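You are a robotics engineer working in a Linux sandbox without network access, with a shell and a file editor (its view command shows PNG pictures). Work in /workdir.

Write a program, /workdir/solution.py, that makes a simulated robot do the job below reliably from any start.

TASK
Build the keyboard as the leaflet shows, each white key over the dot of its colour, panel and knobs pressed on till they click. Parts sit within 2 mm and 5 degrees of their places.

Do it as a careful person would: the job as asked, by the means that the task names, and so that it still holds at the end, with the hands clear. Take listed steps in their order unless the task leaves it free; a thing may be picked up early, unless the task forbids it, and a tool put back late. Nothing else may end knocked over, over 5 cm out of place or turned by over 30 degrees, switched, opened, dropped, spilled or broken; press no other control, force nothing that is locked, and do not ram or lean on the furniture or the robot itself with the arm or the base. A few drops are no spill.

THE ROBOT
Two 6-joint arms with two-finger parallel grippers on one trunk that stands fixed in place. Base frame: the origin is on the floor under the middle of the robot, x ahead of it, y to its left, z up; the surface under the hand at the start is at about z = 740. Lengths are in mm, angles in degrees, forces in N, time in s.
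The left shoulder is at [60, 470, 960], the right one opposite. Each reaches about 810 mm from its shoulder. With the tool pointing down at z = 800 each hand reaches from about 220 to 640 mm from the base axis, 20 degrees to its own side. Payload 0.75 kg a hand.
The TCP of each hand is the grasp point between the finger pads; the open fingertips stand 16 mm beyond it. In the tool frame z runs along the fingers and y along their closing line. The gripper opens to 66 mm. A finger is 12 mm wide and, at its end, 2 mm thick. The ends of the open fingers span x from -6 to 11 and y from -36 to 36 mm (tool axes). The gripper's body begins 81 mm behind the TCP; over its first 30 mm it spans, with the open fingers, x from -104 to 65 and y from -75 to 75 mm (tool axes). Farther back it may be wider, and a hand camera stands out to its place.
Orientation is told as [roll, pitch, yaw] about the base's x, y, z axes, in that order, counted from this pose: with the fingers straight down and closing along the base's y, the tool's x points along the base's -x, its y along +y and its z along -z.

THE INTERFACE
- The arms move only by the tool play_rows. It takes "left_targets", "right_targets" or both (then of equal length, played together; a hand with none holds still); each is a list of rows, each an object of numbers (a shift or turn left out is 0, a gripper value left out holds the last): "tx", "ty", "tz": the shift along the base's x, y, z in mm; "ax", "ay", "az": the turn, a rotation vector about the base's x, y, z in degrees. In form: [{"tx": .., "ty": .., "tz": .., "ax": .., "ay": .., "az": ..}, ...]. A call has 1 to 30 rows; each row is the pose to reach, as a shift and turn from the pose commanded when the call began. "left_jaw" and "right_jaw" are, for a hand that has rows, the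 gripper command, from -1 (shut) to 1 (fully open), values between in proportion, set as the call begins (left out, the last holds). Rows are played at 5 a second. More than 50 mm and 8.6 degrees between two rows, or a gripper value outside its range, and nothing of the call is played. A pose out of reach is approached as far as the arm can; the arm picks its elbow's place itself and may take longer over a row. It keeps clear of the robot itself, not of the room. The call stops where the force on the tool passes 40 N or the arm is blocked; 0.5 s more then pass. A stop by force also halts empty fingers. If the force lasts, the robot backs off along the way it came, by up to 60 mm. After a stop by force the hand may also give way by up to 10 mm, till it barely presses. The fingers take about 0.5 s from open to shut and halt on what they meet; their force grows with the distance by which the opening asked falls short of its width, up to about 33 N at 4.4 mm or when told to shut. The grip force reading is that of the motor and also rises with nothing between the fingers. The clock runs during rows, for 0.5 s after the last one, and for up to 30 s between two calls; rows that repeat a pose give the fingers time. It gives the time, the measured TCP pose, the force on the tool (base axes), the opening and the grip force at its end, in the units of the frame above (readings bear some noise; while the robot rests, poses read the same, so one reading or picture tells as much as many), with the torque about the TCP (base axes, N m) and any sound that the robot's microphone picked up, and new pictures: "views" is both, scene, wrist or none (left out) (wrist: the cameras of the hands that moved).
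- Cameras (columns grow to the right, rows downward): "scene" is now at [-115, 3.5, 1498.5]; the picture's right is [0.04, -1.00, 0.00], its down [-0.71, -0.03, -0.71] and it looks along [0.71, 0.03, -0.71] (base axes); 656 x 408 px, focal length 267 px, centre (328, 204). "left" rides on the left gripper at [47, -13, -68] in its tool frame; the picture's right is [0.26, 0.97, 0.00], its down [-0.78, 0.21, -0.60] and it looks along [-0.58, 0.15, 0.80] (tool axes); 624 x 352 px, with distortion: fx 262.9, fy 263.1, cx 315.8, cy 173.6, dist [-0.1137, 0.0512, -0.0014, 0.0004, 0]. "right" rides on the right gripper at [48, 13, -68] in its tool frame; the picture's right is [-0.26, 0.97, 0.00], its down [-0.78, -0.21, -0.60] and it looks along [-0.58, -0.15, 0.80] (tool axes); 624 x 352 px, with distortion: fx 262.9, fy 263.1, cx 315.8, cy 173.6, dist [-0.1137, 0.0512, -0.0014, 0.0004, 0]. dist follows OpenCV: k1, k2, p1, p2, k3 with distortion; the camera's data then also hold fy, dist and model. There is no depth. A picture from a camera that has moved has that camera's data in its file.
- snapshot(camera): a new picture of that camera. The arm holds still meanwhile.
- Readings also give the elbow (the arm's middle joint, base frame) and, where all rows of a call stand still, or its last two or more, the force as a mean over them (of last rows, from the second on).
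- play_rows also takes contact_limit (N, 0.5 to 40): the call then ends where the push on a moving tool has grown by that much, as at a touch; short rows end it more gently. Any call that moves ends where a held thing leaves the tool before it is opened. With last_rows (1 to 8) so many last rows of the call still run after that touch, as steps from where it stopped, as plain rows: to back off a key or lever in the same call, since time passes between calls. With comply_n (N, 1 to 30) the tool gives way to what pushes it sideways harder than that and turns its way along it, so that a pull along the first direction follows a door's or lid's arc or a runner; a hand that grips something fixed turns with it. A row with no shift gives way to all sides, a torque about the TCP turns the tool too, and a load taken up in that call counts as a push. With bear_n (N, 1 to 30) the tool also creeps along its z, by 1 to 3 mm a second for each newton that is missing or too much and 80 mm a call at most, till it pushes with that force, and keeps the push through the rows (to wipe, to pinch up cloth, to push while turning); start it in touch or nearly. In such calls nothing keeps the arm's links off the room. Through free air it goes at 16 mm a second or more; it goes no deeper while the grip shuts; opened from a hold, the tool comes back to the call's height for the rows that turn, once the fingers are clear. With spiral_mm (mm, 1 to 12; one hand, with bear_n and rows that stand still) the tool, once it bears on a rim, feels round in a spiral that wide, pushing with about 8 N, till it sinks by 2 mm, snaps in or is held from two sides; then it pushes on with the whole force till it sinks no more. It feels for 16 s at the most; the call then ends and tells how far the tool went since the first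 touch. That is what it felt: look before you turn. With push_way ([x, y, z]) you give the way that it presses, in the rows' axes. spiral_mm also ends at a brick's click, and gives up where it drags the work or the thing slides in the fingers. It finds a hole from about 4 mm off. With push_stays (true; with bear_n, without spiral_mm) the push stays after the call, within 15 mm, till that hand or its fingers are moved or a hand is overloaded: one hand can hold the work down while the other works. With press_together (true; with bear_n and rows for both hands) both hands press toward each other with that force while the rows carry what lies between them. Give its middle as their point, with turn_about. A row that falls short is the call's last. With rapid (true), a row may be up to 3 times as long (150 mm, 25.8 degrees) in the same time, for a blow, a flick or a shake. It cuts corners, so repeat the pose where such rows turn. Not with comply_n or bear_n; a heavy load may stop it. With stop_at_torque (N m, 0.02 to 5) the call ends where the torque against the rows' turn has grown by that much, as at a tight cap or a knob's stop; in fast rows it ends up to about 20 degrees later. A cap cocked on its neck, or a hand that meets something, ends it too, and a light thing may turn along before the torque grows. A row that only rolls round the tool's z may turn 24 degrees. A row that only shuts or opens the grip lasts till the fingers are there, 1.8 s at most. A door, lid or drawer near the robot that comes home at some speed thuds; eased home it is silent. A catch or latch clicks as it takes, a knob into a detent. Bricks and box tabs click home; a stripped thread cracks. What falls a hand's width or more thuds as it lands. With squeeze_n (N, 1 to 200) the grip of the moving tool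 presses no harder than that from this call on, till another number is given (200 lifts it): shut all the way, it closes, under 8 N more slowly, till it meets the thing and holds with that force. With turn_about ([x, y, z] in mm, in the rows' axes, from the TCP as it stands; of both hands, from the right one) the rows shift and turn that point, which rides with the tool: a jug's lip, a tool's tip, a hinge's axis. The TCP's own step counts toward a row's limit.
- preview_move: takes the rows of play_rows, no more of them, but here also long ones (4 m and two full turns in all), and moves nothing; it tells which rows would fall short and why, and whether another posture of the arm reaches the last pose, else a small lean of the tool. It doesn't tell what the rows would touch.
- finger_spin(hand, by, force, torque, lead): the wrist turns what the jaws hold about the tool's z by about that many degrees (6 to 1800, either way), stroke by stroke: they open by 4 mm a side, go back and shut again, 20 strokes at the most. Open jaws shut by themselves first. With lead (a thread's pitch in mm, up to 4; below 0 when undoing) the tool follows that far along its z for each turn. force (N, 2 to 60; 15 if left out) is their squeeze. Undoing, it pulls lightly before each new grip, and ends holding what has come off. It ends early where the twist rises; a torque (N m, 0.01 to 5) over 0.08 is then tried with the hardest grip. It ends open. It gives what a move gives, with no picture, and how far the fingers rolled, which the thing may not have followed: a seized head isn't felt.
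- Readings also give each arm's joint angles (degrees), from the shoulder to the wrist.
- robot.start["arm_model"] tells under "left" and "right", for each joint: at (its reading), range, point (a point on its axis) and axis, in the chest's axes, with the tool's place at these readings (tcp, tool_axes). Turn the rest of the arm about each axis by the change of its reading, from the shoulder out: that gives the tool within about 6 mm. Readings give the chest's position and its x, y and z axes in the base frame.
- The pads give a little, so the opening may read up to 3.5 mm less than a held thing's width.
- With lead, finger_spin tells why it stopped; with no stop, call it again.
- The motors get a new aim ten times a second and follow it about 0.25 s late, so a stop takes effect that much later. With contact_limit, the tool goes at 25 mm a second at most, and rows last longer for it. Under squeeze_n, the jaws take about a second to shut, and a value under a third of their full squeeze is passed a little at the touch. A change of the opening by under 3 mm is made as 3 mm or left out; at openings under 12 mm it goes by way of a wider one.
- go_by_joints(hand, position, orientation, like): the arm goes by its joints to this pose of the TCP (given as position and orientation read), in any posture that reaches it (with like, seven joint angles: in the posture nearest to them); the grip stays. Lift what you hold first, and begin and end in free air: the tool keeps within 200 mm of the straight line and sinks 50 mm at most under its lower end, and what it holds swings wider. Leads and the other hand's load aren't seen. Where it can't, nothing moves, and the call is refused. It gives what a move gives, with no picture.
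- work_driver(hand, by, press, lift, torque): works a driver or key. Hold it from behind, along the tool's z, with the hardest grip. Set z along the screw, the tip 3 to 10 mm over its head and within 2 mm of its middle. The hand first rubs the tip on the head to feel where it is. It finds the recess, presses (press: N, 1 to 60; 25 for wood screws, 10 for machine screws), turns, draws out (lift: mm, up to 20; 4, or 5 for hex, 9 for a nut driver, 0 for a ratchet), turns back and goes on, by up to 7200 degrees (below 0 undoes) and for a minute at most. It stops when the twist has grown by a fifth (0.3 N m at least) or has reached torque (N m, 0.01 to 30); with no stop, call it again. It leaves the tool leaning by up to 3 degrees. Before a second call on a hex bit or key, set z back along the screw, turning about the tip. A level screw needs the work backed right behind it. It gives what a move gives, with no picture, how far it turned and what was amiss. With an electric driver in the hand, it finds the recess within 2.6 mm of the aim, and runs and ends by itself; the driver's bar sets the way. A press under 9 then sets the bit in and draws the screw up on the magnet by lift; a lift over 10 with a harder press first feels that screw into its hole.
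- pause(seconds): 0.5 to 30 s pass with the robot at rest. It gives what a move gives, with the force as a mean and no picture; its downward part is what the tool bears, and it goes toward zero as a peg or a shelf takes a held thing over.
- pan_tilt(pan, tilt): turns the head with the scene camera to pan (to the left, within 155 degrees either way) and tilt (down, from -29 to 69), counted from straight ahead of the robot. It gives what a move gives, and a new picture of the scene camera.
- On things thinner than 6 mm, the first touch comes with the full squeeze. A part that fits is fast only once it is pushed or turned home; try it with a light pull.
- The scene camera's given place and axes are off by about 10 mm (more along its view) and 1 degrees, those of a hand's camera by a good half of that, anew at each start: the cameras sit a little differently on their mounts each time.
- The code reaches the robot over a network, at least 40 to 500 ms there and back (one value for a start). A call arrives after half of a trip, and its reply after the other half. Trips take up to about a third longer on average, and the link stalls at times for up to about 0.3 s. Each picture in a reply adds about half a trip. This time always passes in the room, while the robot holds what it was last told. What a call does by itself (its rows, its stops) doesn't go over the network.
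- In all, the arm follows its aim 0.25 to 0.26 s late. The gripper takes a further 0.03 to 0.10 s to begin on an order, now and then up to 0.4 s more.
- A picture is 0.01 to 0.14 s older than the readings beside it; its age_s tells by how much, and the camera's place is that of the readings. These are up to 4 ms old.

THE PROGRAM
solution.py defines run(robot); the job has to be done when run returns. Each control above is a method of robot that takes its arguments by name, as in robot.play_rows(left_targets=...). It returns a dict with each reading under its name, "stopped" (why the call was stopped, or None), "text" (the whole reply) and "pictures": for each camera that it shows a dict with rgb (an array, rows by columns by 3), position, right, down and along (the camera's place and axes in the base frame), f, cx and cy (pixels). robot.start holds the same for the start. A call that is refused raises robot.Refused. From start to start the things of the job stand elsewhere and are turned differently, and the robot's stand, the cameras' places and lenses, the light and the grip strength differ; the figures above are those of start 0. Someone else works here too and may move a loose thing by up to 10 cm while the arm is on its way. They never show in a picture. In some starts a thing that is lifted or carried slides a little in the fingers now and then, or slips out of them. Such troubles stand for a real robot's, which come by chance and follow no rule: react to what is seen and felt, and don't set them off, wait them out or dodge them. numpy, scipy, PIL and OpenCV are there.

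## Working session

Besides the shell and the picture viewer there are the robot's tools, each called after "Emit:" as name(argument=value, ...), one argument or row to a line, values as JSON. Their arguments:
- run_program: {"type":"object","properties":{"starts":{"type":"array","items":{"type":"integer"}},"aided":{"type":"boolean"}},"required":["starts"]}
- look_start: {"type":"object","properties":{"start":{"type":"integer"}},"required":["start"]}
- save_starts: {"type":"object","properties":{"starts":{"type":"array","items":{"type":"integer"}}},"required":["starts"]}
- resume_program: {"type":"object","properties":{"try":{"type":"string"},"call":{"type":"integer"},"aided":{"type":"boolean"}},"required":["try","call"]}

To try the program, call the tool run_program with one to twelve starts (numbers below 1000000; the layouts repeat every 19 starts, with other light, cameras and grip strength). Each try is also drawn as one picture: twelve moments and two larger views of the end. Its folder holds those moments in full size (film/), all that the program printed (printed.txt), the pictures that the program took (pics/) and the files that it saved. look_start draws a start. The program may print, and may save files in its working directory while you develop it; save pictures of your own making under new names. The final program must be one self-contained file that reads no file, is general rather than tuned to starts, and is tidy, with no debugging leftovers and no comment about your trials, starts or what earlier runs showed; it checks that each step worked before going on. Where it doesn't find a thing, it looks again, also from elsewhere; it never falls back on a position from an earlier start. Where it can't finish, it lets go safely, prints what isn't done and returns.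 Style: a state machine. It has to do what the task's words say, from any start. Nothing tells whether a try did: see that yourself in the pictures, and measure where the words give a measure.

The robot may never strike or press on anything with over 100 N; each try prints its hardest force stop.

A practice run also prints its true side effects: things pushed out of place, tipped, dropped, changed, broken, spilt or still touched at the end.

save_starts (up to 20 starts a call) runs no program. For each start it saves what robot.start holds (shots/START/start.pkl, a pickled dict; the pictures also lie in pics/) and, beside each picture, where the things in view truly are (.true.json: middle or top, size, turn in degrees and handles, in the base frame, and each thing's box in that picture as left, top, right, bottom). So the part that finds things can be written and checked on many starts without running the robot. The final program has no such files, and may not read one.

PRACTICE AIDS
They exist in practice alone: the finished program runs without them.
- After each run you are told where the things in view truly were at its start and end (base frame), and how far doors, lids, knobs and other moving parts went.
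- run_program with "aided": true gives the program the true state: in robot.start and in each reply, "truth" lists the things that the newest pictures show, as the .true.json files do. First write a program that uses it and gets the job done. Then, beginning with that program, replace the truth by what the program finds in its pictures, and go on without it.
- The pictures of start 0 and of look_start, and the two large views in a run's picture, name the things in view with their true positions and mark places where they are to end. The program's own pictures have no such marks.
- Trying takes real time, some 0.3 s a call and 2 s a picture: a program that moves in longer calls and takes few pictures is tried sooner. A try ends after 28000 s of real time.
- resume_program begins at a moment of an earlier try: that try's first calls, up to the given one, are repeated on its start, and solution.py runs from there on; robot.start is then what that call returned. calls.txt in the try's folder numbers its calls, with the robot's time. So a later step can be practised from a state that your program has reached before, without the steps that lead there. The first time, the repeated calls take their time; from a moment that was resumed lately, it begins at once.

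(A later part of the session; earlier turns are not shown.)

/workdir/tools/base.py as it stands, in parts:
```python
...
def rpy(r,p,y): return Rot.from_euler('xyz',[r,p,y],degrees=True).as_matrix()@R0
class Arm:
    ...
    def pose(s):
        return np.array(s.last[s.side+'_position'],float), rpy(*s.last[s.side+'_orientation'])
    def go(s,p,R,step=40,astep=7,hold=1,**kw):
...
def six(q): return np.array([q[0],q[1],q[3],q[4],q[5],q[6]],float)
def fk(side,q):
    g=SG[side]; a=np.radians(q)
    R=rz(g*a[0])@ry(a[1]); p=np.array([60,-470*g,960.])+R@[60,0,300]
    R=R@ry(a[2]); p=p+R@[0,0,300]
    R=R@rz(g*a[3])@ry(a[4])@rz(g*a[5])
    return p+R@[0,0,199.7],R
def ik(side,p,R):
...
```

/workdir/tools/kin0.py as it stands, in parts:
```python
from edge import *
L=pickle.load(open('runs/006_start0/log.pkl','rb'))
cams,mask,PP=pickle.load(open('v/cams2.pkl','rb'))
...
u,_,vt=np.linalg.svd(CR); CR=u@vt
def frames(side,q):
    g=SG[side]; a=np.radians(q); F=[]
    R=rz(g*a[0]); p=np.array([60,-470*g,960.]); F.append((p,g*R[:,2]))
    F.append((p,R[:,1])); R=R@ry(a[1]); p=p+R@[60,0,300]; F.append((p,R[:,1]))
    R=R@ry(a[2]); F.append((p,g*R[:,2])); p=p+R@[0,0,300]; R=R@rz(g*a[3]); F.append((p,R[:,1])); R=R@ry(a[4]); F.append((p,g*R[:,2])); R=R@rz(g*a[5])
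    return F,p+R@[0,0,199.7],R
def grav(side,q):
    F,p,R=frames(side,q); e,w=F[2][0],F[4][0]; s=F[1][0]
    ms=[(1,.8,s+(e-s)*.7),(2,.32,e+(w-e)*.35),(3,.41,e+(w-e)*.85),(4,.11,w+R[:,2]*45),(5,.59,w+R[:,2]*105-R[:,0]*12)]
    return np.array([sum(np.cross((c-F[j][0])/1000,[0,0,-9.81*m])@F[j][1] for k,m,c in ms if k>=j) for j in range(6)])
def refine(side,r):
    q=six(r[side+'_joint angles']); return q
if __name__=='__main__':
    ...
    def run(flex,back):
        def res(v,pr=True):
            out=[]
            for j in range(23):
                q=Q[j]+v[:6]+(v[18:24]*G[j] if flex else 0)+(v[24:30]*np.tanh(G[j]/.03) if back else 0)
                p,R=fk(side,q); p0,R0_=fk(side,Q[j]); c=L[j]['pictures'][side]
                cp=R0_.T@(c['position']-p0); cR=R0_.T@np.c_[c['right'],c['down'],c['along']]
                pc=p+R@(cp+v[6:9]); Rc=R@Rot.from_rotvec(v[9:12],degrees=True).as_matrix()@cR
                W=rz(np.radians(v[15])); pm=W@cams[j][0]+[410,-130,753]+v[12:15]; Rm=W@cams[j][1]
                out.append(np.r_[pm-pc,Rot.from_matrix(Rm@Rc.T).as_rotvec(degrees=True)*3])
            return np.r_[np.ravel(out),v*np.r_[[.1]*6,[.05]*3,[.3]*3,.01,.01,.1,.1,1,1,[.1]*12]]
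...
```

View /workdir/v/a.png

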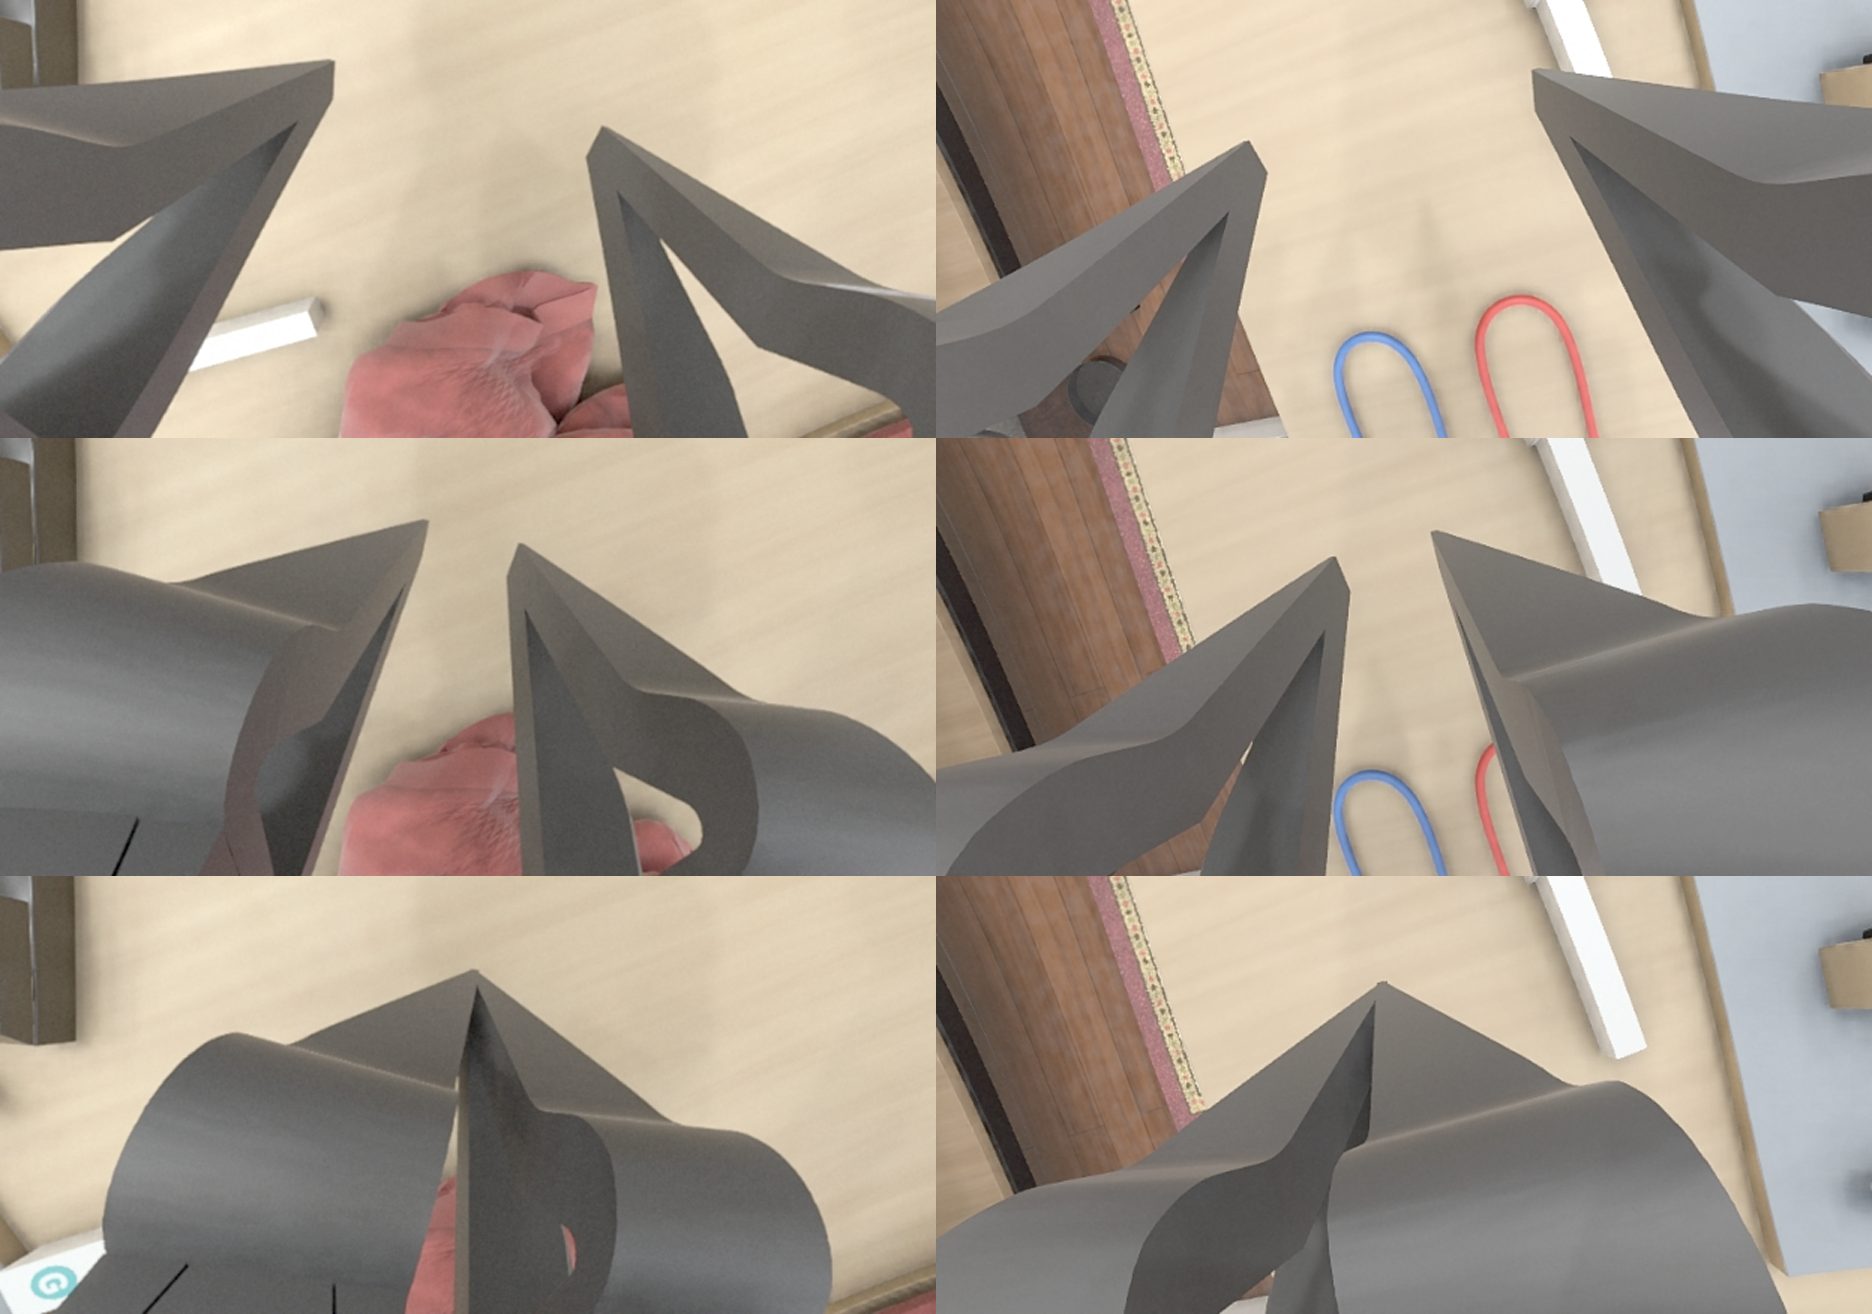

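```bash
cd /workdir && python3 - <<'E'
import sys; sys.path.insert(0,'tools')
from base import *
import re
src=open('tools/kin0.py').read()
exec(src[src.index('def frames'):src.index('def refine')])
np.set_printoptions(linewidth=200,suppress=True,precision=2)
import glob
for f in ['runs/006_start0/log.pkl','runs/005_start13/log.pkl']:
    L=pickle.load(open(f,'rb')); prev={}
    print(f)
    for r in L:
        if 'cmd' not in r: continue
        s=list(r['pictures'])[0]
        q=six(r[s+'_joint angles']); qc=ik(s,*r['cmd'])
        if qc is None: continue
        if s in prev: print(s[0],'e',qc-q,'dir',np.sign(q-prev[s]).astype(int),'G',grav(s,q)[1:])
        prev[s]=q
E
ls runs/008_start0; head -30 runs/008_start0/printed.txt
```

```text
runs/006_start0/log.pkl
r e [ 0.03  1.01 -1.66  0.34  1.04  0.01] dir [-1  1 -1  1  1 -1] G [ 7.9   3.17 -0.03 -0.03  0.  ]
r e [ 0.04 -1.19 -0.68  0.   -0.02  0.04] dir [-1 -1  1 -1 -1 -1] G [ 7.52  3.05  0.04  0.03 -0.  ]
r e [ 0.12  0.91 -1.92 -0.04  0.45 -0.03] dir [ 1  1 -1 -1 -1  1] G [ 7.79  3.19  0.13  0.09 -0.  ]
r e [ 0.08 -1.43 -0.41 -0.6   0.43  0.58] dir [-1 -1  1  1  1 -1] G [ 6.99  3.01 -0.01  0.05  0.  ]
r e [ 0.31  0.04  0.04 -1.1  -1.09  0.51] dir [-1  1 -1  1  1 -1] G [ 7.36  3.14 -0.06  0.03  0.  ]
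r e [ 0.56  0.16 -0.49 -1.11 -1.41  0.98] dir [-1  1 -1  1 -1 -1] G [ 7.89  3.2  -0.15  0.06  0.  ]
r e [ 0.36 -1.69  0.5  -1.19 -1.46  0.75] dir [ 1  1 -1 -1  1 -1] G [ 7.95  3.24  0.14 -0.04  0.  ]
r e [ 0.08 -2.79  2.03 -1.57 -3.03  1.34] dir [ 1 -1  1 -1 -1 -1] G [7.31 3.22 0.17 0.09 0.  ]
r e [ 0.38 -1.06  1.72 -2.3  -2.81  2.47] dir [ 1 -1  1 -1 -1  1] G [7.14 3.06 0.17 0.07 0.  ]
r e [-0.08 -0.51  1.06  0.14 -2.64 -0.03] dir [-1  1 -1  1  1 -1] G [8.05 3.23 0.03 0.01 0.  ]
r e [ 0.1  -1.92  1.31 -4.06 -1.82  4.26] dir [ 1 -1  1 -1 -1  1] G [ 6.61  2.73  0.19 -0.02  0.  ]
r e [ 0.44 -1.63  1.12 -3.85 -0.64  4.14] dir [ 1 -1  1 -1  1  1] G [ 5.92  2.52  0.19 -0.08  0.  ]
r e [ 0.26 -0.04  0.55 -2.27 -1.68  2.12] dir [ 1  1 -1  1  1 -1] G [7.68 3.11 0.25 0.03 0.  ]
r e [ 0.38 -2.11  1.4  -3.11 -1.37  3.49] dir [ 1 -1  1 -1  1  1] G [ 7.2   2.86  0.24 -0.04  0.  ]
r e [ 0.28  0.19  0.32 -2.36 -1.86  2.64] dir [ 1  1 -1  1 -1 -1] G [7.73 3.09 0.24 0.03 0.  ]
r e [-0.22 -2.47  1.41 -3.45 -1.52  3.56] dir [-1 -1  1 -1 -1  1] G [ 7.43  2.9   0.25 -0.05  0.  ]
r e [-0.42 -2.18  1.55 -3.6  -2.49  3.44] dir [-1 -1  1  1 -1 -1] G [5.93 3.18 0.16 0.14 0.  ]
r e [-0.42  0.33  0.21  3.61 -1.89 -3.52] dir [-1  1 -1  1 -1  1] G [ 6.81  3.17 -0.05  0.28  0.  ]
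r e [-0.16  0.28 -0.56  1.45 -0.42 -1.36] dir [ 1  1 -1  1  1 -1] G [ 7.91  3.32 -0.11  0.07 -0.  ]
r e [-0.19  0.42  0.07  2.15 -0.46 -2.08] dir [ 1  1  0  1 -1 -1] G [ 8.22  3.32 -0.21  0.11  0.  ]
r e [-0.16 -0.47  0.75  1.   -1.38 -0.36] dir [ 1  1 -1 -1  1  1] G [ 9.04  3.35  0.06 -0.06 -0.  ]
r e [-0.07 -2.14 -0.36  1.   -0.   -0.47] dir [ 1 -1  1  0 -1 -1] G [ 8.62  3.29  0.08 -0.03 -0.  ]
r e [ 0.29 -1.33 -0.4  -0.6  -0.07  0.69] dir [-1 -1  1  1 -1 -1] G [7.51 3.01 0.01 0.05 0.  ]
r e [ 0.23 -0.92 -0.2  -0.6  -0.18  0.53] dir [-1 -1  1  0 -1 -1] G [6.01 2.63 0.   0.05 0.  ]
r e [ 0.23  0.17  0.08 -0.9  -1.75  0.73] dir [-1  1 -1  1  1 -1] G [ 6.33  2.72 -0.06 -0.02  0.  ]
r e [ 0.41  0.57 -0.57 -1.5  -0.95  1.14] dir [ 1  1 -1 -1  1  1] G [ 8.03  3.13  0.13 -0.07  0.  ]
r e [-0.36 -2.05  1.23 -1.03 -2.9   0.88] dir [-1 -1  1 -1 -1 -1] G [6.7  2.89 0.06 0.23 0.  ]
l e [ 0.   -0.55 -2.55 -0.4   1.3   0.2 ] dir [ 1 -1  1 -1 -1  1] G [ 8.57  3.25  0.04  0.03 -0.  ]
l e [ 0.29 -2.23  0.82 -1.2  -1.79  0.69] dir [-1 -1  1  1  1 -1] G [ 8.47  3.21 -0.06  0.01  0.  ]
l e [-0.3  -2.6   1.98 -2.17 -3.18  2.21] dir [-1 -1  1 -1 -1 -1] G [7.87 3.28 0.21 0.12 0.  ]
l e [-0.06 -0.01  1.81 -2.22 -2.88  2.56] dir [1 1 1 1 1 1] G [7.86 3.16 0.22 0.07 0.  ]
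l e [ 0.28 -1.2   1.22 -2.63 -2.61  2.75] dir [ 1 -1  1 -1 -1  1] G [ 5.77  2.6   0.17 -0.02  0.  ]
l e [-0.4  -0.58  1.   -1.66 -3.24  1.51] dir [-1 -1  1  1 -1 -1] G [4.34 2.22 0.06 0.06 0.  ]
l e [-0.43  1.28 -0.11 -5.35 -3.37  5.45] dir [-1  1 -1 -1 -1  1] G [5.35 2.46 0.07 0.12 0.  ]
l e [-0.18  0.34  0.38 -2.82 -2.66  2.75] dir [ 1  1 -1 -1  1  1] G [7.89 3.32 0.25 0.09 0.  ]
runs/005_start13/log.pkl
l e [ 0.72 -0.42  0.62 -2.3  -2.3   2.22] dir [-1 -1  1 -1 -1 -1] G [ 5.57  2.44 -0.04  0.04  0.  ]
l e [-0.11 -0.67  1.7  -6.65 -3.66  6.61] dir [ 1 -1  1 -1 -1 -1] G [5.22 2.32 0.12 0.   0.  ]
r e [-0.4   0.69 -1.49  0.68  0.93 -0.19] dir [-1  1 -1  1  1 -1] G [ 7.99  3.18 -0.02 -0.04 -0.  ]
r e [-0.3  -2.16  0.14  0.4   0.12 -0.4 ] dir [-1 -1  1 -1 -1 -1] G [ 7.75  3.09  0.04  0.04 -0.  ]
r e [ 0.31 -1.74 -0.38 -0.4   0.42  0.11] dir [ 1 -1  1  1 -1 -1] G [ 7.37  3.08 -0.01  0.05  0.  ]
r e [ 0.14 -0.02 -0.19 -0.9  -0.6   0.44] dir [-1  1 -1  1  1 -1] G [ 7.61  3.18 -0.07  0.02  0.  ]
r e [ 0.49 -0.28  0.2  -1.35 -1.05  0.99] dir [ 1  1 -1 -1  1 -1] G [ 8.    3.32  0.14 -0.    0.  ]
r e [ 0.31 -2.53  1.29 -1.39 -1.84  1.09] dir [ 1 -1  1 -1 -1 -1] G [7.37 3.25 0.14 0.13 0.  ]
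r e [ 0.34 -1.27  1.06 -1.94 -1.6   1.98] dir [ 1 -1  1 -1 -1  1] G [7.17 3.06 0.14 0.11 0.  ]
r e [-0.   -2.24  1.27 -4.52 -1.37  4.74] dir [-1 -1  1 -1 -1  1] G [6.72 2.85 0.15 0.06 0.  ]
r e [ 0.43 -2.11  1.54 -5.24 -0.59  5.61] dir [ 1 -1  1 -1  0  1] G [ 5.94  2.63  0.16 -0.02  0.  ]
r e [ 0.26 -0.21  0.1  -2.15 -0.73  2.23] dir [ 1  1 -1  1  1 -1] G [7.6  3.15 0.21 0.08 0.  ]
r e [ 0.2  -2.16  1.04 -2.99 -0.91  2.97] dir [ 1 -1  1 -1  1  1] G [ 7.    2.89  0.21 -0.    0.  ]
r e [ 0.16 -0.28  0.26 -2.18 -1.53  2.12] dir [ 1  1 -1  1 -1 -1] G [7.51 3.08 0.21 0.07 0.  ]
r e [-0.03 -2.33  1.58 -4.6  -1.28  4.81] dir [-1 -1  1 -1 -1  1] G [7.42 2.99 0.21 0.02 0.  ]
r e [-0.27 -1.99  1.6  -4.02 -2.43  4.11] dir [-1 -1  1  1 -1 -1] G [6.03 3.23 0.1  0.26 0.  ]
r e [-0.38 -0.11  0.38  3.16 -1.43 -2.8 ] dir [-1  1 -1  1  1  1] G [ 7.08  3.21 -0.09  0.23  0.  ]
r e [-0.24 -0.3   0.22  1.32 -0.84 -1.59] dir [ 1  1 -1 -1  1 -1] G [ 8.15  3.34 -0.12  0.05 -0.  ]
r e [-0.33 -0.46  1.39  2.4  -1.16 -2.27] dir [ 1  1  1  1 -1 -1] G [ 8.42  3.34 -0.24  0.08 -0.  ]
r e [ 0.27 -2.44  1.27 -0.53 -2.17  0.09] dir [ 1 -1 -1 -1  1 -1] G [ 8.27  3.22  0.02 -0.    0.  ]
r e [ -0.62  -0.7    0.95  13.36  -0.38 -13.5 ] dir [-1 -1  1  1 -1  1] G [ 4.12  1.98 -0.05  0.03 -0.  ]
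r e [ 0.54  0.11  0.09 -1.1  -1.4   0.94] dir [-1  1 -1 -1  1 -1] G [ 5.11  2.23 -0.05 -0.04  0.  ]
r e [-0.23 -0.01 -0.27  1.   -0.31 -1.23] dir [ 1  1  1 -1 -1  1] G [ 5.13  2.25  0.05  0.   -0.  ]
calls.txt
film
film.png
log.pkl
pics
printed.txt
solution.py
```

```bash
cd /workdir && python3 - <<'E'
import sys; sys.path.insert(0,'tools')
from base import *
from scipy.optimize import least_squares
src=open('tools/kin0.py').read()
exec(src[src.index('def frames'):src.index('def refine')])
np.set_printoptions(linewidth=200,suppress=True,precision=2)
for f,side in [('runs/006_start0/log.pkl','right'),('runs/005_start13/log.pkl','right')]:
    L=[r for r in pickle.load(open(f,'rb')) if 'cmd' in r and side in r['pictures']]
    L=[r for r in L if ik(side,*r['cmd']) is not None]
    Q=np.array([six(r[side+'_joint angles']) for r in L]); G=np.array([grav(side,q) for q in Q])
    D=np.sign(np.diff(Q,axis=0,prepend=Q[:1]))
    for r,q in zip(L,Q):
        R=rpy(*r[side+'_orientation']); w=Rot.from_matrix(R@r['cmd'][1].T).as_rotvec(degrees=True)
        if f.startswith('runs/006'): print('q',q,'dp',r[side+'_position']-r['cmd'][0],'w',w,'tool',R.T@w)
    def res(v):
        out=[]
        for r,q,g,d in zip(L[1:],Q[1:],G[1:],D[1:]):
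            p,R=fk(side,q+v[6:12]*g+v[12:18]*d)
            out.append(np.r_[p-r['cmd'][0]-v[:3],Rot.from_matrix(r['cmd'][1].T@R).as_rotvec(degrees=True)*4-v[3:6]*4])
        return np.r_[np.ravel(out),v*.01]
    s=least_squares(res,np.zeros(18),loss='soft_l1'); print(s.x.reshape(3,6),s.fun[:-18].reshape(-1,6).std(0))
E
```

```text
q [51.4 31.1 80.3 -0.2 68.8 51.5] dp [-1.83 -2.92  1.2 ] w [-0.2 -0.1 -0. ] tool [ 0.2 -0.1  0. ]
q [45.1 41.  69.4  6.9 76.4 43.1] dp [-1.01 -3.01  1.07] w [-0.  -0.6 -0.1] tool [-0.02 -0.6   0.1 ]
q [40.9 37.2 80.7  0.  64.  40.9] dp [ -4.74  -5.11 -13.28] w [-1.2   1.4  -0.09] tool [1.2  1.4  0.09]
q [54.1 39.  76.2 -9.3 59.8 58.5] dp [-3.28 -6.22 -0.39] w [-0.3   0.3  -0.15] tool [0.32 0.3  0.1 ]
q [44.4 30.4 89.6  0.6 61.4 -1.1] dp [ -4.14  -2.2  -13.39] w [-0.64  1.34  0.09] tool [-0.5   1.4  -0.09]
q [ 36.3  33.7  80.7   1.1  66.6 -53.9] dp [-3.78 -1.64  0.11] w [ 0.2  1.5 -0.3] tool [-1.5 -0.2  0.3]
q [ 31.1  40.5  73.5  10.8  62.8 -63.6] dp [-5.39 -4.6  -0.97] w [0.1  1.87 0.23] tool [-1.88 -0.1   0.1 ]
q [ 44.1  40.6  65.9 -19.5  76.9 -85.9] dp [ -4.54  -4.35 -14.03] w [-1.17  2.71 -0.57] tool [-2.77 -1.09 -0.4 ]
q [  46.2   31.9   83.8  -27.9   50.3 -118.2] dp [ -2.75  -3.38 -17.95] w [-2.56  3.09 -0.98] tool [-2.71 -3.09 -0.43]
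q [  48.6   31.8   89.8  -31.8   45.1 -111. ] dp [ 0.05 -4.49 -4.32] w [-1.75  2.1  -0.77] tool [-1.9  -2.1  -0.21]
q [  41.1   42.4   66.9   -7.5   65.4 -136. ] dp [-3.79 -2.99 -0.13] w [-1.48  1.5  -0.24] tool [-1.5  -1.5  -0.02]
q [ 44.   29.2 103.6 -56.   32.9 -91.6] dp [ -2.65  -4.79 -14.11] w [-2.29  2.58 -0.81] tool [-2.27 -2.58 -0.85]
q [ 50.1  23.4 113.9 -61.6  33.7 -79.8] dp [ -0.95  -4.09 -11.71] w [-1.81  2.28 -0.44] tool [-1.67 -2.28 -0.82]
q [ 52.3  38.6  83.  -46.9  44.1 -96.6] dp [-1.35 -5.39 -1.01] w [-1.08  1.5  -0.89] tool [-1.4  -1.5  -0.02]
q [ 58.2  35.3  92.4 -50.1  44.6 -87.8] dp [ -1.65  -4.59 -15.61] w [-2.53  2.46 -0.4 ] tool [-2.2  -2.46 -1.32]
q [ 60.2  39.7  82.9 -47.5  42.3 -97.7] dp [-0.92 -6.62 -0.25] w [-1.64  1.23 -0.74] tool [-1.55 -1.49 -0.33]
q [ 49.7  38.1  90.6 -59.1  38.8 -87.1] dp [ -4.69  -2.69 -20.03] w [-2.58  2.76 -0.51] tool [-2.19 -2.76 -1.46]
q [  47.2   16.1  107.6  -48.5   26.3 -114.2] dp [ -1.56   0.26 -14.53] w [-2.61  2.23 -0.68] tool [-1.68 -2.99 -0.71]
q [ 37.3  26.2  96.3  15.2  25.7 155.4] dp [-4.62 -2.91 -0.57] w [-1.72  0.9  -0.08] tool [-0.39 -1.9  -0.17]
q [ 38.7  39.   70.1  16.6  60.1 122.3] dp [-2.32 -4.56 -1.61] w [-1.5   0.1  -0.57] tool [-0.1  -1.5   0.57]
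q [ 40.2  43.9  70.1  34.4  48.  111.2] dp [-0.31 -2.85  1.78] w [-1.4  -0.08 -0.46] tool [-0.33 -1.4   0.33]
q [ 46.6  61.   29.4  -1.   90.7 136.8] dp [-0.72 -3.76 -0.99] w [-1.5  0.  -0.3] tool [ 0.  -1.5  0.3]
q [48.4 51.9 51.4 -1.  79.2 93.8] dp [ -2.2   -6.76 -22.39] w [-2.54  0.85 -0.23] tool [ 2.4  -1.2   0.23]
q [14.  37.6 82.3  0.6 61.9 13.6] dp [ -6.25  -2.31 -13.37] w [ 0.1  1.9 -0. ] tool [-0.1  1.9  0. ]
q [  6.9  23.1 107.9   0.6  50.3   6.6] dp [-5.05 -0.11 -7.27] w [ 0.3  1.4 -0.1] tool [-0.3  1.4  0.1]
q [ -0.1  25.9 100.8   0.9  54.8 -90.6] dp [-5.39  0.75  1.93] w [ 0.8   1.5  -0.09] tool [-1.5  -0.8   0.09]
q [ 16.7  43.8  67.3 -18.2  76.8 -68. ] dp [-6.09 -1.3   1.91] w [ 0.99  1.61 -0.17] tool [-1.57 -0.99 -0.39]
q [  13.8   28.3  101.6  -24.1   21.2 -145.8] dp [ -5.25  -0.89 -16.42] w [-1.26  3.4  -0.52] tool [-1.33 -3.4  -0.3 ]
[[ 1.06  0.13  6.05 -0.71 -0.82  0.03]
 [ 0.   -0.16 -0.19 -0.41 -0.01 10.73]
 [ 0.12  1.25  0.53  0.12  0.18  0.1 ]] [0.94 0.84 3.74 1.09 0.75 0.75]
[[ 0.51  0.47  3.86 -0.26 -0.93 -0.04]
 [ 0.   -0.18 -0.11 -0.43  0.25 -7.1 ]
 [ 0.15  1.01  0.39  0.14  0.22  0.18]] [1.24 0.72 2.92 1.14 1.06 0.72]
```

```bash
mkdir -p /workdir/src && cd /workdir && cat > src/00_head.py <<'E'
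"""Builds the toy keyboard: contact strip, white keys, black keys, wheel, panel and knobs.

Lengths are in mm and angles in degrees. Poses are 4x4 matrices in the robot's base frame.
"""
import itertools

import cv2
import numpy as np
from scipy.optimize import least_squares
from scipy.spatial.transform import Rotation


E
cat > src/10_frames.py <<'E'
# ---------------------------------------------------------------- frames

SAME = np.eye(4)


def frame(position, axes):
    pose = np.eye(4)
    pose[:3, :3], pose[:3, 3] = axes, position
    return pose


def shift(x=0.0, y=0.0, z=0.0):
    pose = np.eye(4)
    pose[:3, 3] = x, y, z
    return pose


def turn(axis, angle):
    i, j = {'x': (1, 2), 'y': (2, 0), 'z': (0, 1)}[axis]
    pose = np.eye(4)
    pose[i, i] = pose[j, j] = np.cos(np.radians(angle))
    pose[j, i] = np.sin(np.radians(angle))
    pose[i, j] = -pose[j, i]
    return pose


def twist(motion):
    """The pose for a shift and a rotation vector."""
    return frame(motion[:3], cv2.Rodrigues(np.radians(motion[3:6]))[0])


def untwist(pose):
    return np.r_[pose[:3, 3], Rotation.from_matrix(pose[:3, :3]).as_rotvec(degrees=True)]


def inv(pose):
    return frame(-pose[:3, :3].T @ pose[:3, 3], pose[:3, :3].T)


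def apply(pose, points):
    return np.asarray(points, float) @ pose[:3, :3].T + pose[:3, 3]


def norm(vectors):
    return np.linalg.norm(vectors, axis=-1)


def heading(vector):
    return np.degrees(np.arctan2(vector[1], vector[0]))


def angle_between(a, b):
    return np.degrees(np.arccos(np.clip(np.dot(a, b) / (norm(a) * norm(b)), -1, 1)))


E
cat > src/20_shapes.py <<'E'
# ---------------------------------------------------------------- shapes

class Solid:
    """A convex prism over an anticlockwise outline."""

    def __init__(self, outline, bottom, top, place=SAME, smooth=False):
        outline = np.array(outline, float)
        n = len(outline)
        along = np.roll(outline, -1, 0) - outline
        sides = np.c_[along[:, 1], -along[:, 0], np.zeros(n)] / norm(along)[:, None]
        self.corners = apply(place, np.r_[np.c_[outline, np.full(n, bottom)], np.c_[outline, np.full(n, top)]])
        self.normals = np.r_[sides, [[0, 0, -1], [0, 0, 1]]] @ place[:3, :3].T
        self.offsets = (self.normals @ self.corners.T).max(1)
        self.edges = []
        for i in range(n):
            j = (i + 1) % n
            self.edges += [(i, j, i, n, False), (n + i, n + j, i, n + 1, False), (j, n + j, i, j, smooth)]

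    def depth(self, points):
        """How far points lie inside (negative: outside)."""
        return (self.offsets - points @ self.normals.T).min(-1)

    def hides(self, points, eye):
        room = self.offsets - 0.15 - points @ self.normals.T
        rate = (eye - points) @ self.normals.T
        reach = room / np.where(np.abs(rate) < 1e-9, 1e-9, rate)
        enter = np.where(rate < 0, reach, 0).max(1)
        return np.maximum(enter, 0) < np.where(rate >= 0, reach, 1).min(1)


def box(x0, x1, y0, y1, z0, z1):
    return Solid([(x0, y0), (x1, y0), (x1, y1), (x0, y1)], z0, z1)


def circle(x, y, radius, count):
    angles = np.arange(count) * 2 * np.pi / count
    return np.c_[x + radius * np.cos(angles), y + radius * np.sin(angles)]


def cylinder(x, y, radius, z0, z1, place=SAME, count=24):
    return Solid(circle(x, y, radius * (1 + 3.3 / count ** 2), count), z0, z1, place, smooth=True)


def ring(x, y, z, radius, facing=1):
    """Edge samples of a flat round mark: point, tangent, the two faces' normals, smoothness."""
    flat = circle(0, 0, 1, 16 if radius > 4 else 10)
    return [np.r_[x + radius * c, y + radius * s, z, -s, c, 0, 0, 0, facing, 0, 0, facing, 0] for c, s in flat]


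class Shape:
    """A union of solids with samples along its creases. Tone: 1 for white, -1 for black, else 0."""

    def __init__(self, solids, marks=(), tone=0, step=3.0):
        self.solids, self.tone = solids, tone
        rows = []
        for solid in solids:
            for i, j, first, second, smooth in solid.edges:
                a, b = solid.corners[i], solid.corners[j]
                count = max(1, round(norm(b - a) / step))
                rest = np.r_[(b - a) / norm(b - a), solid.normals[first], solid.normals[second], smooth]
                rows += [np.r_[a + (b - a) * (k + 0.5) / count, rest] for k in range(count)]
        rows = np.array(rows)
        covered = [self.depth(rows[:, :3] + 0.1 * sign * (rows[:, 6:9] - rows[:, 9:12]) * (1 - rows[:, 12:])) > 0
                   for sign in (1, -1)]
        buried = self.depth(rows[:, :3] + 0.1 * (rows[:, 6:9] + rows[:, 9:12])) > 0
        rows = rows[~buried & ((covered[0] == covered[1]) | (rows[:, 12] > 0))]
        self.samples = np.array(list(rows) + [row for mark in marks for row in mark])
        self.corners = np.concatenate([solid.corners for solid in solids])
        self.low, self.high = self.corners.min(0), self.corners.max(0)
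        self.middle = (self.low + self.high) / 2

    def depth(self, points):
        return np.max([solid.depth(points) for solid in self.solids], 0)

    def hides(self, points, eye):
        return np.any([solid.hides(points, eye) for solid in self.solids], 0)


E
cat > src/30_views.py <<'E'
# ---------------------------------------------------------------- pictures and model fitting

class View:
    """An undistorted picture, its camera's pose and the pixels that the fingers leave free."""

    def __init__(self, picture, pose):
        self.pose, self.f = pose, picture['f']
        rgb = picture['rgb'].astype(np.float32)
        height, width = rgb.shape[:2]
        self.centre = np.array([picture['cx'], picture['cy']], float)
        self.free = np.ones((height, width), np.uint8)
        if 'dist' in picture:
            lens = np.array([[self.f, 0, picture['cx']], [0, picture['fy'], picture['cy']], [0, 0, 1]])
            self.centre += (20, 12)
            plain = np.array([[self.f, 0, self.centre[0]], [0, self.f, self.centre[1]], [0, 0, 1]])
            maps = cv2.initUndistortRectifyMap(lens, np.array(picture['dist'], float), None, plain,
                                               (width + 40, height + 24), cv2.CV_32FC1)
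            rgb = cv2.remap(rgb, *maps, cv2.INTER_CUBIC, borderMode=cv2.BORDER_REPLICATE)
            self.free = cv2.remap(self.free, *maps, cv2.INTER_NEAREST)
        self.rgb = rgb
        self.free = cv2.erode(self.free, np.ones((5, 5), np.uint8), borderValue=0)
        self.inside = self.free.copy()

    def project(self, points):
        local = apply(inv(self.pose), points)
        return self.f * local[..., :2] / np.maximum(local[..., 2:], 4.0) + self.centre

    def ground(self, pixels, height):
        """Where the rays through these pixels meet a level plane."""
        pixels = np.asarray(pixels, float)
        rays = ((pixels - self.centre) / self.f) @ self.pose[:3, :2].T + self.pose[:3, 2]
        return self.pose[:3, 3] + rays * (height - self.pose[2, 3]) / np.minimum(rays[..., 2:], -0.05)

    def is_free(self, pixels):
        column, row = np.round(pixels).astype(int).T
        return self.free[np.clip(row, 0, len(self.free) - 1), np.clip(column, 0, self.free.shape[1] - 1)] > 0

    def colours(self, pixels):
        pixels = pixels.astype(np.float32)
        return cv2.remap(self.rgb, pixels[..., 0], pixels[..., 1], cv2.INTER_CUBIC, borderMode=cv2.BORDER_REPLICATE)

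    def paint(self, canvas, shape, pose, value=1, origin=(0, 0)):
        for solid in shape.solids:
            fill_hull(canvas, self.project(apply(pose, solid.corners)) - origin, value)
        return canvas

    def visible(self, shape, pose, blockers=()):
        """The shape's edge samples in sight, and for each the way in space toward its brighter side."""
        eye = apply(inv(pose), self.pose[:3, 3])
        rows = shape.samples
        pixels = self.project(apply(pose, rows[:, :3]))
        rays = eye - rows[:, :3]
        rays /= norm(rays)[:, None]
        facing = np.stack([(rows[:, 6:9] * rays).sum(1), (rows[:, 9:12] * rays).sum(1)], 1)
        outline = facing.min(1) <= 0
        keep = np.where(rows[:, 12] > 0, outline & (facing.max(1) > 0), facing.max(1) > 0.12)
        keep &= self.is_free(pixels) & (np.abs((rows[:, 3:6] * rays).sum(1)) < 0.97)
        rows, facing, outline = rows[keep], facing[keep], outline[keep]
        keep = np.ones(len(rows), bool)
        for other, other_pose in [(shape, pose), *blockers]:
            into = inv(other_pose) @ pose
            if other.solids and len(rows):
                keep &= ~other.hides(apply(into, rows[:, :3]), apply(into, eye))
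        rows, facing, outline = rows[keep], facing[keep], outline[keep]
        first, second = rows[:, 6:9], rows[:, 9:12]
        brighter = np.zeros((len(rows), 3))
        if shape.tone < 0:
            brighter = (first + second) * (outline | (facing.min(1) < 0.12))[:, None]
        elif shape.tone > 0:
            up = pose[2, :3]
            for top, side, seen in ((first, second, facing[:, 0]), (second, first, facing[:, 1])):
                brighter -= side * ((top @ up > 0.8) & (side @ up < 0.5) & (seen > 0))[:, None]
        return rows[:, :3], rows[:, 3:6], brighter

    def edges(self, shape, pose, window, blockers=()):
        """Looks for the shape's edges within a window: points, pixels found, normals and weights."""
        points, tangents, brighter = self.visible(shape, pose, blockers)
        if not len(points):
            return points, np.zeros((0, 2)), np.zeros((0, 2)), np.zeros(0)
        pixels = self.project(apply(pose, points))
        along = self.project(apply(pose, points + 0.2 * tangents)) - pixels
        along /= norm(along)[:, None] + 1e-9
        across = along[:, ::-1] * (-1, 1)
        polarity = np.sign(((self.project(apply(pose, points + 0.2 * brighter)) - pixels) * across).sum(1))
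        polarity *= norm(brighter) > 0
        steps = np.arange(-window - 1, window + 1.01, 0.5)
        track = pixels[:, None] + steps[:, None] * across[:, None]
        profile = sum(self.colours(track + k * along[:, None]) for k in (-1, 0, 1)) / 3
        change = profile[:, 2:] - profile[:, :-2]
        slope = np.where(polarity[:, None] == 0, norm(change), polarity[:, None] * change.sum(2) / 3 ** 0.5)
        steps = steps[1:-1]
        peak = (slope[:, 1:-1] >= slope[:, 2:]) & (slope[:, 1:-1] >= slope[:, :-2])
        best = np.argmax(slope[:, 1:-1] * peak * np.exp(-0.5 * (steps[1:-1] / window) ** 2), 1) + 1
        index = np.arange(len(best))
        before, top, after = (slope[index, best + k] for k in (-1, 0, 1))
        offset = steps[best] + 0.25 * (before - after) / np.minimum(before - 2 * top + after, -1e-6) * peak[index, best - 1]
        weight = np.clip((top - 5) / 15, 0, 1) * peak[index, best - 1]
        if shape.tone:
            weight *= np.where(polarity == 0, 0.3, 1)
        worth = np.where((polarity == 0) & (shape.tone != 0), 0.3, 1)
        return points, pixels + offset[:, None] * across, across, np.c_[weight, worth]


def fill_hull(canvas, pixels, value):
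    hull = cv2.convexHull(np.round(np.clip(pixels, -3e3, 3e3) * 16).astype(np.int32))
    cv2.fillConvexPoly(canvas, hull, value, cv2.LINE_8, 4)


class Fit:
    """A shape's pose fitted to the edges in some views, held loosely to a guess.

    Each sight is (view, shape, blockers). `spread` gives the guess's uncertainty in the shape's own frame.
    `share` is the part of the expected edges that was found in place, `count` their number.
    """

    def __init__(self, sights, guess, spread, windows=(6, 4, 2.5, 2), start=None):
        self.pose = guess if start is None else start
        self.share, self.count, self.information = 0.0, 0, np.zeros((6, 6))
        hold = 1 / np.array(spread, float) ** 2
        for window in windows:
            found = [(view, *view.edges(shape, self.pose, window, blockers)) for view, shape, blockers in sights]
            found = [item for item in found if len(item[1])]
            if not found:
                return
            weight, worth = np.concatenate([item[4] for item in found]).T
            for _ in range(4):
                error, slopes = (np.concatenate(part) for part in zip(*(self.misfit(*item[:4]) for item in found)))
                trust = weight / (1 + (3 * error / window) ** 2) * 16 / window ** 2
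                self.information = slopes.T @ (slopes * trust[:, None])
                pull = slopes.T @ (trust * error) + hold * untwist(inv(guess) @ self.pose)
                self.pose = self.pose @ twist(-np.linalg.solve(self.information + np.diag(hold), pull))
        self.count = (weight * np.exp(-0.5 * (error / 0.7) ** 2)).sum()
        self.share = self.count / worth.sum()

    def misfit(self, view, points, pixels, across):
        into = inv(view.pose) @ self.pose
        local = apply(into, points)
        depth = np.maximum(local[:, 2:], 4.0)
        flat = local[:, :2] / depth
        error = ((view.f * flat + view.centre - pixels) * across).sum(1)
        slope = (view.f / depth * np.c_[across, -(across * flat).sum(1)]) @ into[:3, :3]
        return error, np.c_[slope, np.radians(np.cross(points, slope))]


E
cat > tools/lib.py <<'E'
import glob,pickle,sys,os,time,json
_src=''.join(open(f).read() for f in sorted(glob.glob('/workdir/src/*.py')) if os.path.basename(f)<os.environ.get('UPTO','99'))
open('/workdir/v/_all.py','w').write(_src)
exec(compile(_src,'/workdir/v/_all.py','exec'))
np.set_printoptions(linewidth=200,suppress=True,precision=2)
def show(view,items=(),sc=2,crop=None,gamma=1):
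    """items: (shape,pose[,blockers])"""
    im=np.clip(view.rgb,0,255); im=(255*(im/255)**gamma).astype(np.uint8)
    im=np.ascontiguousarray(im[...,::-1]); im[view.free==0]=im[view.free==0]*.7+[60,0,0]
    im=cv2.resize(im,None,fx=sc,fy=sc,interpolation=cv2.INTER_CUBIC)
    for it in items:
        p,_,b=view.visible(*it)
        for q,bb in zip(view.project(apply(it[1],p)),b):
            cv2.circle(im,tuple(np.round(((q+.5)*sc-.5)*16).astype(int)),14,(0,0,255) if bb.any() else (0,255,255),-1,cv2.LINE_AA,4)
    if crop is not None:
        l,t,r,b=[int(max(0,c*sc)) for c in crop]; im=im[t:b,l:r]
    return im
def montage(ims,cols,out='/workdir/v/a.png'):
    h=max(i.shape[0] for i in ims); w=max(i.shape[1] for i in ims); rows=-(-len(ims)//cols)
    M=np.zeros((rows*h,min(cols,len(ims))*w,3),np.uint8)
    for k,i in enumerate(ims):
        if i.ndim==2: i=np.dstack([i]*3)
        M[k//cols*h:k//cols*h+i.shape[0],k%cols*w:k%cols*w+i.shape[1]]=i
    cv2.imwrite(out,M)
E
cat > tools/fing2.py <<'E'
from lib import *
def orth(M): u,_,vt=np.linalg.svd(M); return u@vt
NOM={'left':frame((47.55,-12.47,-68.51),orth(np.array([[0.2564,0.9666,0],[-0.7756,0.2058,-0.5967],[-0.5767,0.1529,0.8025]]).T)),
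'right':frame((47.64,12.61,-67.82),orth(np.array([[-0.2557,0.9668,0],[-0.7757,-0.2051,-0.5969],[-0.577,-0.1527,0.8023]]).T))}
class Wire:
    solids=(); tone=0
def wire(V,w):
    A,A2,B,D,E=V.reshape(5,3); rows=[]
    for g in (1,-1):
        for a,b,n,lo,hi in ((A2,D,30,.03,.8),(A,B,6,.2,.8),(B,E,30,.03,.85)):
            a=(a+[0,w/2,0])*[1,g,1]; b=(b+[0,w/2,0])*[1,g,1]
            for t in np.linspace(lo,hi,n): rows.append(np.r_[a+(b-a)*t,(b-a)/norm(b-a),0,0,-1,0,0,-1,0])
    s=Wire(); s.samples=np.array(rows); return s
V0=np.array([(4.39,0,17.19),(4.39,.8,17.19),(-4.39,-0.39,14.81),(14.45,25.2,-34.8),(-27.04,6.64,-45)]).ravel()
if __name__=='__main__':
    L=pickle.load(open('runs/009_start0/log.pkl','rb'))
    sets=[(s,[(r['pictures'][s],r[s+'_width']) for r in L[:4]]) for s in NOM]
    for k in range(1,19):
        d=pickle.load(open(f'shots/{k}/start.pkl','rb'))
        sets+=[(s,[(d['pictures'][s],d[s+'_width'])]) for s in NOM]
    rng=np.random.default_rng(0); out=[]
    for s,ps in sets:
        vs=[(View(p,NOM[s]),w) for p,w in ps]; sights=[(v,wire(V0,w),()) for v,w in vs]
        fits=[Fit(sights,SAME,[4,4,4,1,1,1],(30,20,10,5,3,2),start=twist(rng.normal(size=6)*[3,3,3,.3,.3,.3]*(k>0))) for k in range(8)]
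        f=max(fits,key=lambda f:f.share); out.append((s,vs,f.pose))
        print(s,round(f.share,2),[round(x.share,2) for x in fits],untwist(f.pose))
    pickle.dump([(s,ps,o[2]) for (s,ps),o in zip(sets,out)],open('v/fing.pkl','wb'))
E
python3 tools/fing2.py
```

```text
left 0.84 [np.float64(0.84), np.float64(0.84), np.float64(0.29), np.float64(0.84), np.float64(0.84), np.float64(0.84), np.float64(0.84), np.float64(0.84)] [ 3.08 -1.96  2.31  0.09  0.18 -0.01]
right 0.81 [np.float64(0.81), np.float64(0.81), np.float64(0.81), np.float64(0.81), np.float64(0.81), np.float64(0.81), np.float64(0.81), np.float64(0.81)] [ 5.37 -3.68 -4.32  0.14 -0.14 -0.24]
left 0.79 [np.float64(0.69), np.float64(0.66), np.float64(0.79), np.float64(0.67), np.float64(0.67), np.float64(0.69), np.float64(0.67), np.float64(0.79)] [-1.51  0.34  7.96  0.27  0.81 -0.09]
right 0.81 [np.float64(0.81), np.float64(0.45), np.float64(0.81), np.float64(0.81), np.float64(0.81), np.float64(0.81), np.float64(0.81), np.float64(0.79)] [ 5.63 -1.95  7.46 -0.21  0.45 -0.09]
left 0.8 [np.float64(0.8), np.float64(0.8), np.float64(0.8), np.float64(0.8), np.float64(0.8), np.float64(0.8), np.float64(0.8), np.float64(0.4)] [ 3.74 -0.29  3.83  0.17  0.78 -0.31]
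right 0.78 [np.float64(0.78), np.float64(0.78), np.float64(0.78), np.float64(0.43), np.float64(0.78), np.float64(0.78), np.float64(0.78), np.float64(0.42)] [ 4.75  2.63  7.04  0.4   0.24 -0.62]
left 0.74 [np.float64(0.31), np.float64(0.24), np.float64(0.74), np.float64(0.35), np.float64(0.57), np.float64(0.24), np.float64(0.19), np.float64(0.34)] [12.22  2.3  -0.04 -0.53 -0.22  0.46]
right 0.8 [np.float64(0.68), np.float64(0.68), np.float64(0.68), np.float64(0.68), np.float64(0.44), np.float64(0.8), np.float64(0.68), np.float64(0.8)] [ 6.98 -0.68  3.69 -1.05  0.23 -0.34]
left 0.79 [np.float64(0.79), np.float64(0.79), np.float64(0.79), np.float64(0.32), np.float64(0.6), np.float64(0.47), np.float64(0.43), np.float64(0.61)] [ 5.25 -2.87  3.18  0.53  0.25  0.88]
right 0.32 [np.float64(0.29), np.float64(0.29), np.float64(0.29), np.float64(0.29), np.float64(0.28), np.float64(0.3), np.float64(0.32), np.float64(0.28)] [  5.21   1.   -17.89  -0.97   0.32  -0.32]
left 0.72 [np.float64(0.69), np.float64(0.72), np.float64(0.69), np.float64(0.69), np.float64(0.69), np.float64(0.69), np.float64(0.47), np.float64(0.69)] [ 3.89 -3.94  6.7   0.3   0.17  0.18]
right 0.82 [np.float64(0.82), np.float64(0.82), np.float64(0.82), np.float64(0.82), np.float64(0.82), np.float64(0.82), np.float64(0.82), np.float64(0.82)] [ 5.01  2.37 -7.45 -0.55  0.6  -0.36]
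left 0.74 [np.float64(0.63), np.float64(0.64), np.float64(0.43), np.float64(0.64), np.float64(0.74), np.float64(0.62), np.float64(0.64), np.float64(0.64)] [ 4.4  -1.3   5.78  0.21  0.08  0.3 ]
right 0.82 [np.float64(0.82), np.float64(0.57), np.float64(0.82), np.float64(0.82), np.float64(0.58), np.float64(0.82), np.float64(0.62), np.float64(0.6)] [ 8.71 -2.29 -9.88 -0.25  0.08 -0.21]
left 0.82 [np.float64(0.82), np.float64(0.82), np.float64(0.82), np.float64(0.82), np.float64(0.82), np.float64(0.82), np.float64(0.82), np.float64(0.82)] [ 2.09 -1.09 -2.91  0.12 -0.36  0.38]
right 0.8 [np.float64(0.78), np.float64(0.7), np.float64(0.8), np.float64(0.78), np.float64(0.79), np.float64(0.78), np.float64(0.49), np.float64(0.78)] [ 0.24 -4.37  4.27 -0.95  0.26 -0.09]
left 0.76 [np.float64(0.74), np.float64(0.75), np.float64(0.32), np.float64(0.75), np.float64(0.74), np.float64(0.42), np.float64(0.76), np.float64(0.76)] [ 6.98  2.35 -0.89  0.45 -0.14 -0.14]
right 0.77 [np.float64(0.76), np.float64(0.43), np.float64(0.76), np.float64(0.76), np.float64(0.42), np.float64(0.76), np.float64(0.76), np.float64(0.77)] [ 3.26 -5.48 11.44 -0.57  0.49 -0.  ]
left 0.84 [np.float64(0.84), np.float64(0.84), np.float64(0.84), np.float64(0.84), np.float64(0.84), np.float64(0.84), np.float64(0.59), np.float64(0.84)] [ 3.94 -6.01 -5.86  0.67  0.61  0.41]
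right 0.85 [np.float64(0.8), np.float64(0.8), np.float64(0.8), np.float64(0.8), np.float64(0.8), np.float64(0.85), np.float64(0.83), np.float64(0.8)] [ 0.79 -2.85  0.16  0.47  0.74  2.35]
left 0.84 [np.float64(0.84), np.float64(0.84), np.float64(0.84), np.float64(0.84), np.float64(0.82), np.float64(0.62), np.float64(0.84), np.float64(0.84)] [-2.38  6.99 12.69  0.76  0.15  0.52]
right 0.76 [np.float64(0.76), np.float64(0.76), np.float64(0.76), np.float64(0.76), np.float64(0.76), np.float64(0.76), np.float64(0.76), np.float64(0.75)] [-3.95  3.6   6.59 -0.69  0.83  0.13]
left 0.77 [np.float64(0.77), np.float64(0.77), np.float64(0.77), np.float64(0.41), np.float64(0.77), np.float64(0.77), np.float64(0.77), np.float64(0.77)] [3.68 2.42 4.87 0.51 0.56 0.51]
right 0.75 [np.float64(0.74), np.float64(0.74), np.float64(0.74), np.float64(0.74), np.float64(0.74), np.float64(0.74), np.float64(0.74), np.float64(0.75)] [ 4.02  2.04  0.59  0.15  0.35 -0.03]
left 0.61 [np.float64(0.6), np.float64(0.6), np.float64(0.6), np.float64(0.61), np.float64(0.6), np.float64(0.6), np.float64(0.6), np.float64(0.6)] [4.79 3.72 4.44 0.43 0.64 0.69]
right 0.78 [np.float64(0.78), np.float64(0.78), np.float64(0.78), np.float64(0.78), np.float64(0.78), np.float64(0.78), np.float64(0.78), np.float64(0.78)] [-2.77 -0.57  7.87 -0.99  0.91 -0.38]
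left 0.67 [np.float64(0.59), np.float64(0.53), np.float64(0.43), np.float64(0.52), np.float64(0.67), np.float64(0.53), np.float64(0.59), np.float64(0.59)] [ 2.19 -3.13  8.48  0.15  0.24  0.47]
right 0.77 [np.float64(0.77), np.float64(0.77), np.float64(0.77), np.float64(0.77), np.float64(0.58), np.float64(0.77), np.float64(0.77), np.float64(0.55)] [ 3.13  2.73 -5.51 -0.57  0.27  0.07]
left 0.88 [np.float64(0.88), np.float64(0.88), np.float64(0.88), np.float64(0.88), np.float64(0.88), np.float64(0.88), np.float64(0.88), np.float64(0.88)] [-3.86  0.52 12.54  0.47  0.04  0.67]
right 0.69 [np.float64(0.62), np.float64(0.62), np.float64(0.63), np.float64(0.63), np.float64(0.69), np.float64(0.63), np.float64(0.63), np.float64(0.63)] [ 3.97 -2.2   3.56  0.22  0.36 -0.46]
left 0.84 [np.float64(0.84), np.float64(0.84), np.float64(0.84), np.float64(0.84), np.float64(0.84), np.float64(0.84), np.float64(0.84), np.float64(0.84)] [ 2.13  4.58  7.7   0.4  -0.06 -0.03]
right 0.81 [np.float64(0.81), np.float64(0.8), np.float64(0.81), np.float64(0.8), np.float64(0.8), np.float64(0.39), np.float64(0.63), np.float64(0.8)] [ 1.08  4.81  5.39  0.21  0.44 -0.84]
left 0.64 [np.float64(0.64), np.float64(0.63), np.float64(0.64), np.float64(0.64), np.float64(0.64), np.float64(0.64), np.float64(0.63), np.float64(0.63)] [ 1.45  2.17  5.54  0.7  -0.61  1.97]
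right 0.83 [np.float64(0.29), np.float64(0.61), np.float64(0.17), np.float64(0.3), np.float64(0.58), np.float64(0.29), np.float64(0.83), np.float64(0.16)] [12.64  0.44 -8.09 -0.76  0.47  0.44]
left 0.83 [np.float64(0.34), np.float64(0.36), np.float64(0.83), np.float64(0.42), np.float64(0.33), np.float64(0.3), np.float64(0.34), np.float64(0.31)] [ 9.97 -6.32  4.49  1.12  0.9   0.18]
right 0.78 [np.float64(0.78), np.float64(0.78), np.float64(0.29), np.float64(0.41), np.float64(0.78), np.float64(0.31), np.float64(0.28), np.float64(0.78)] [ 9.35 -2.71 -5.05 -0.29  0.71 -0.13]
left 0.85 [np.float64(0.28), np.float64(0.23), np.float64(0.17), np.float64(0.29), np.float64(0.29), np.float64(0.3), np.float64(0.85), np.float64(0.22)] [15.05 -2.89 -6.5   0.45  0.38 -0.36]
right 0.77 [np.float64(0.77), np.float64(0.77), np.float64(0.77), np.float64(0.57), np.float64(0.77), np.float64(0.77), np.float64(0.77), np.float64(0.77)] [  6.67   1.23 -10.2   -1.02   0.82  -0.27]
```

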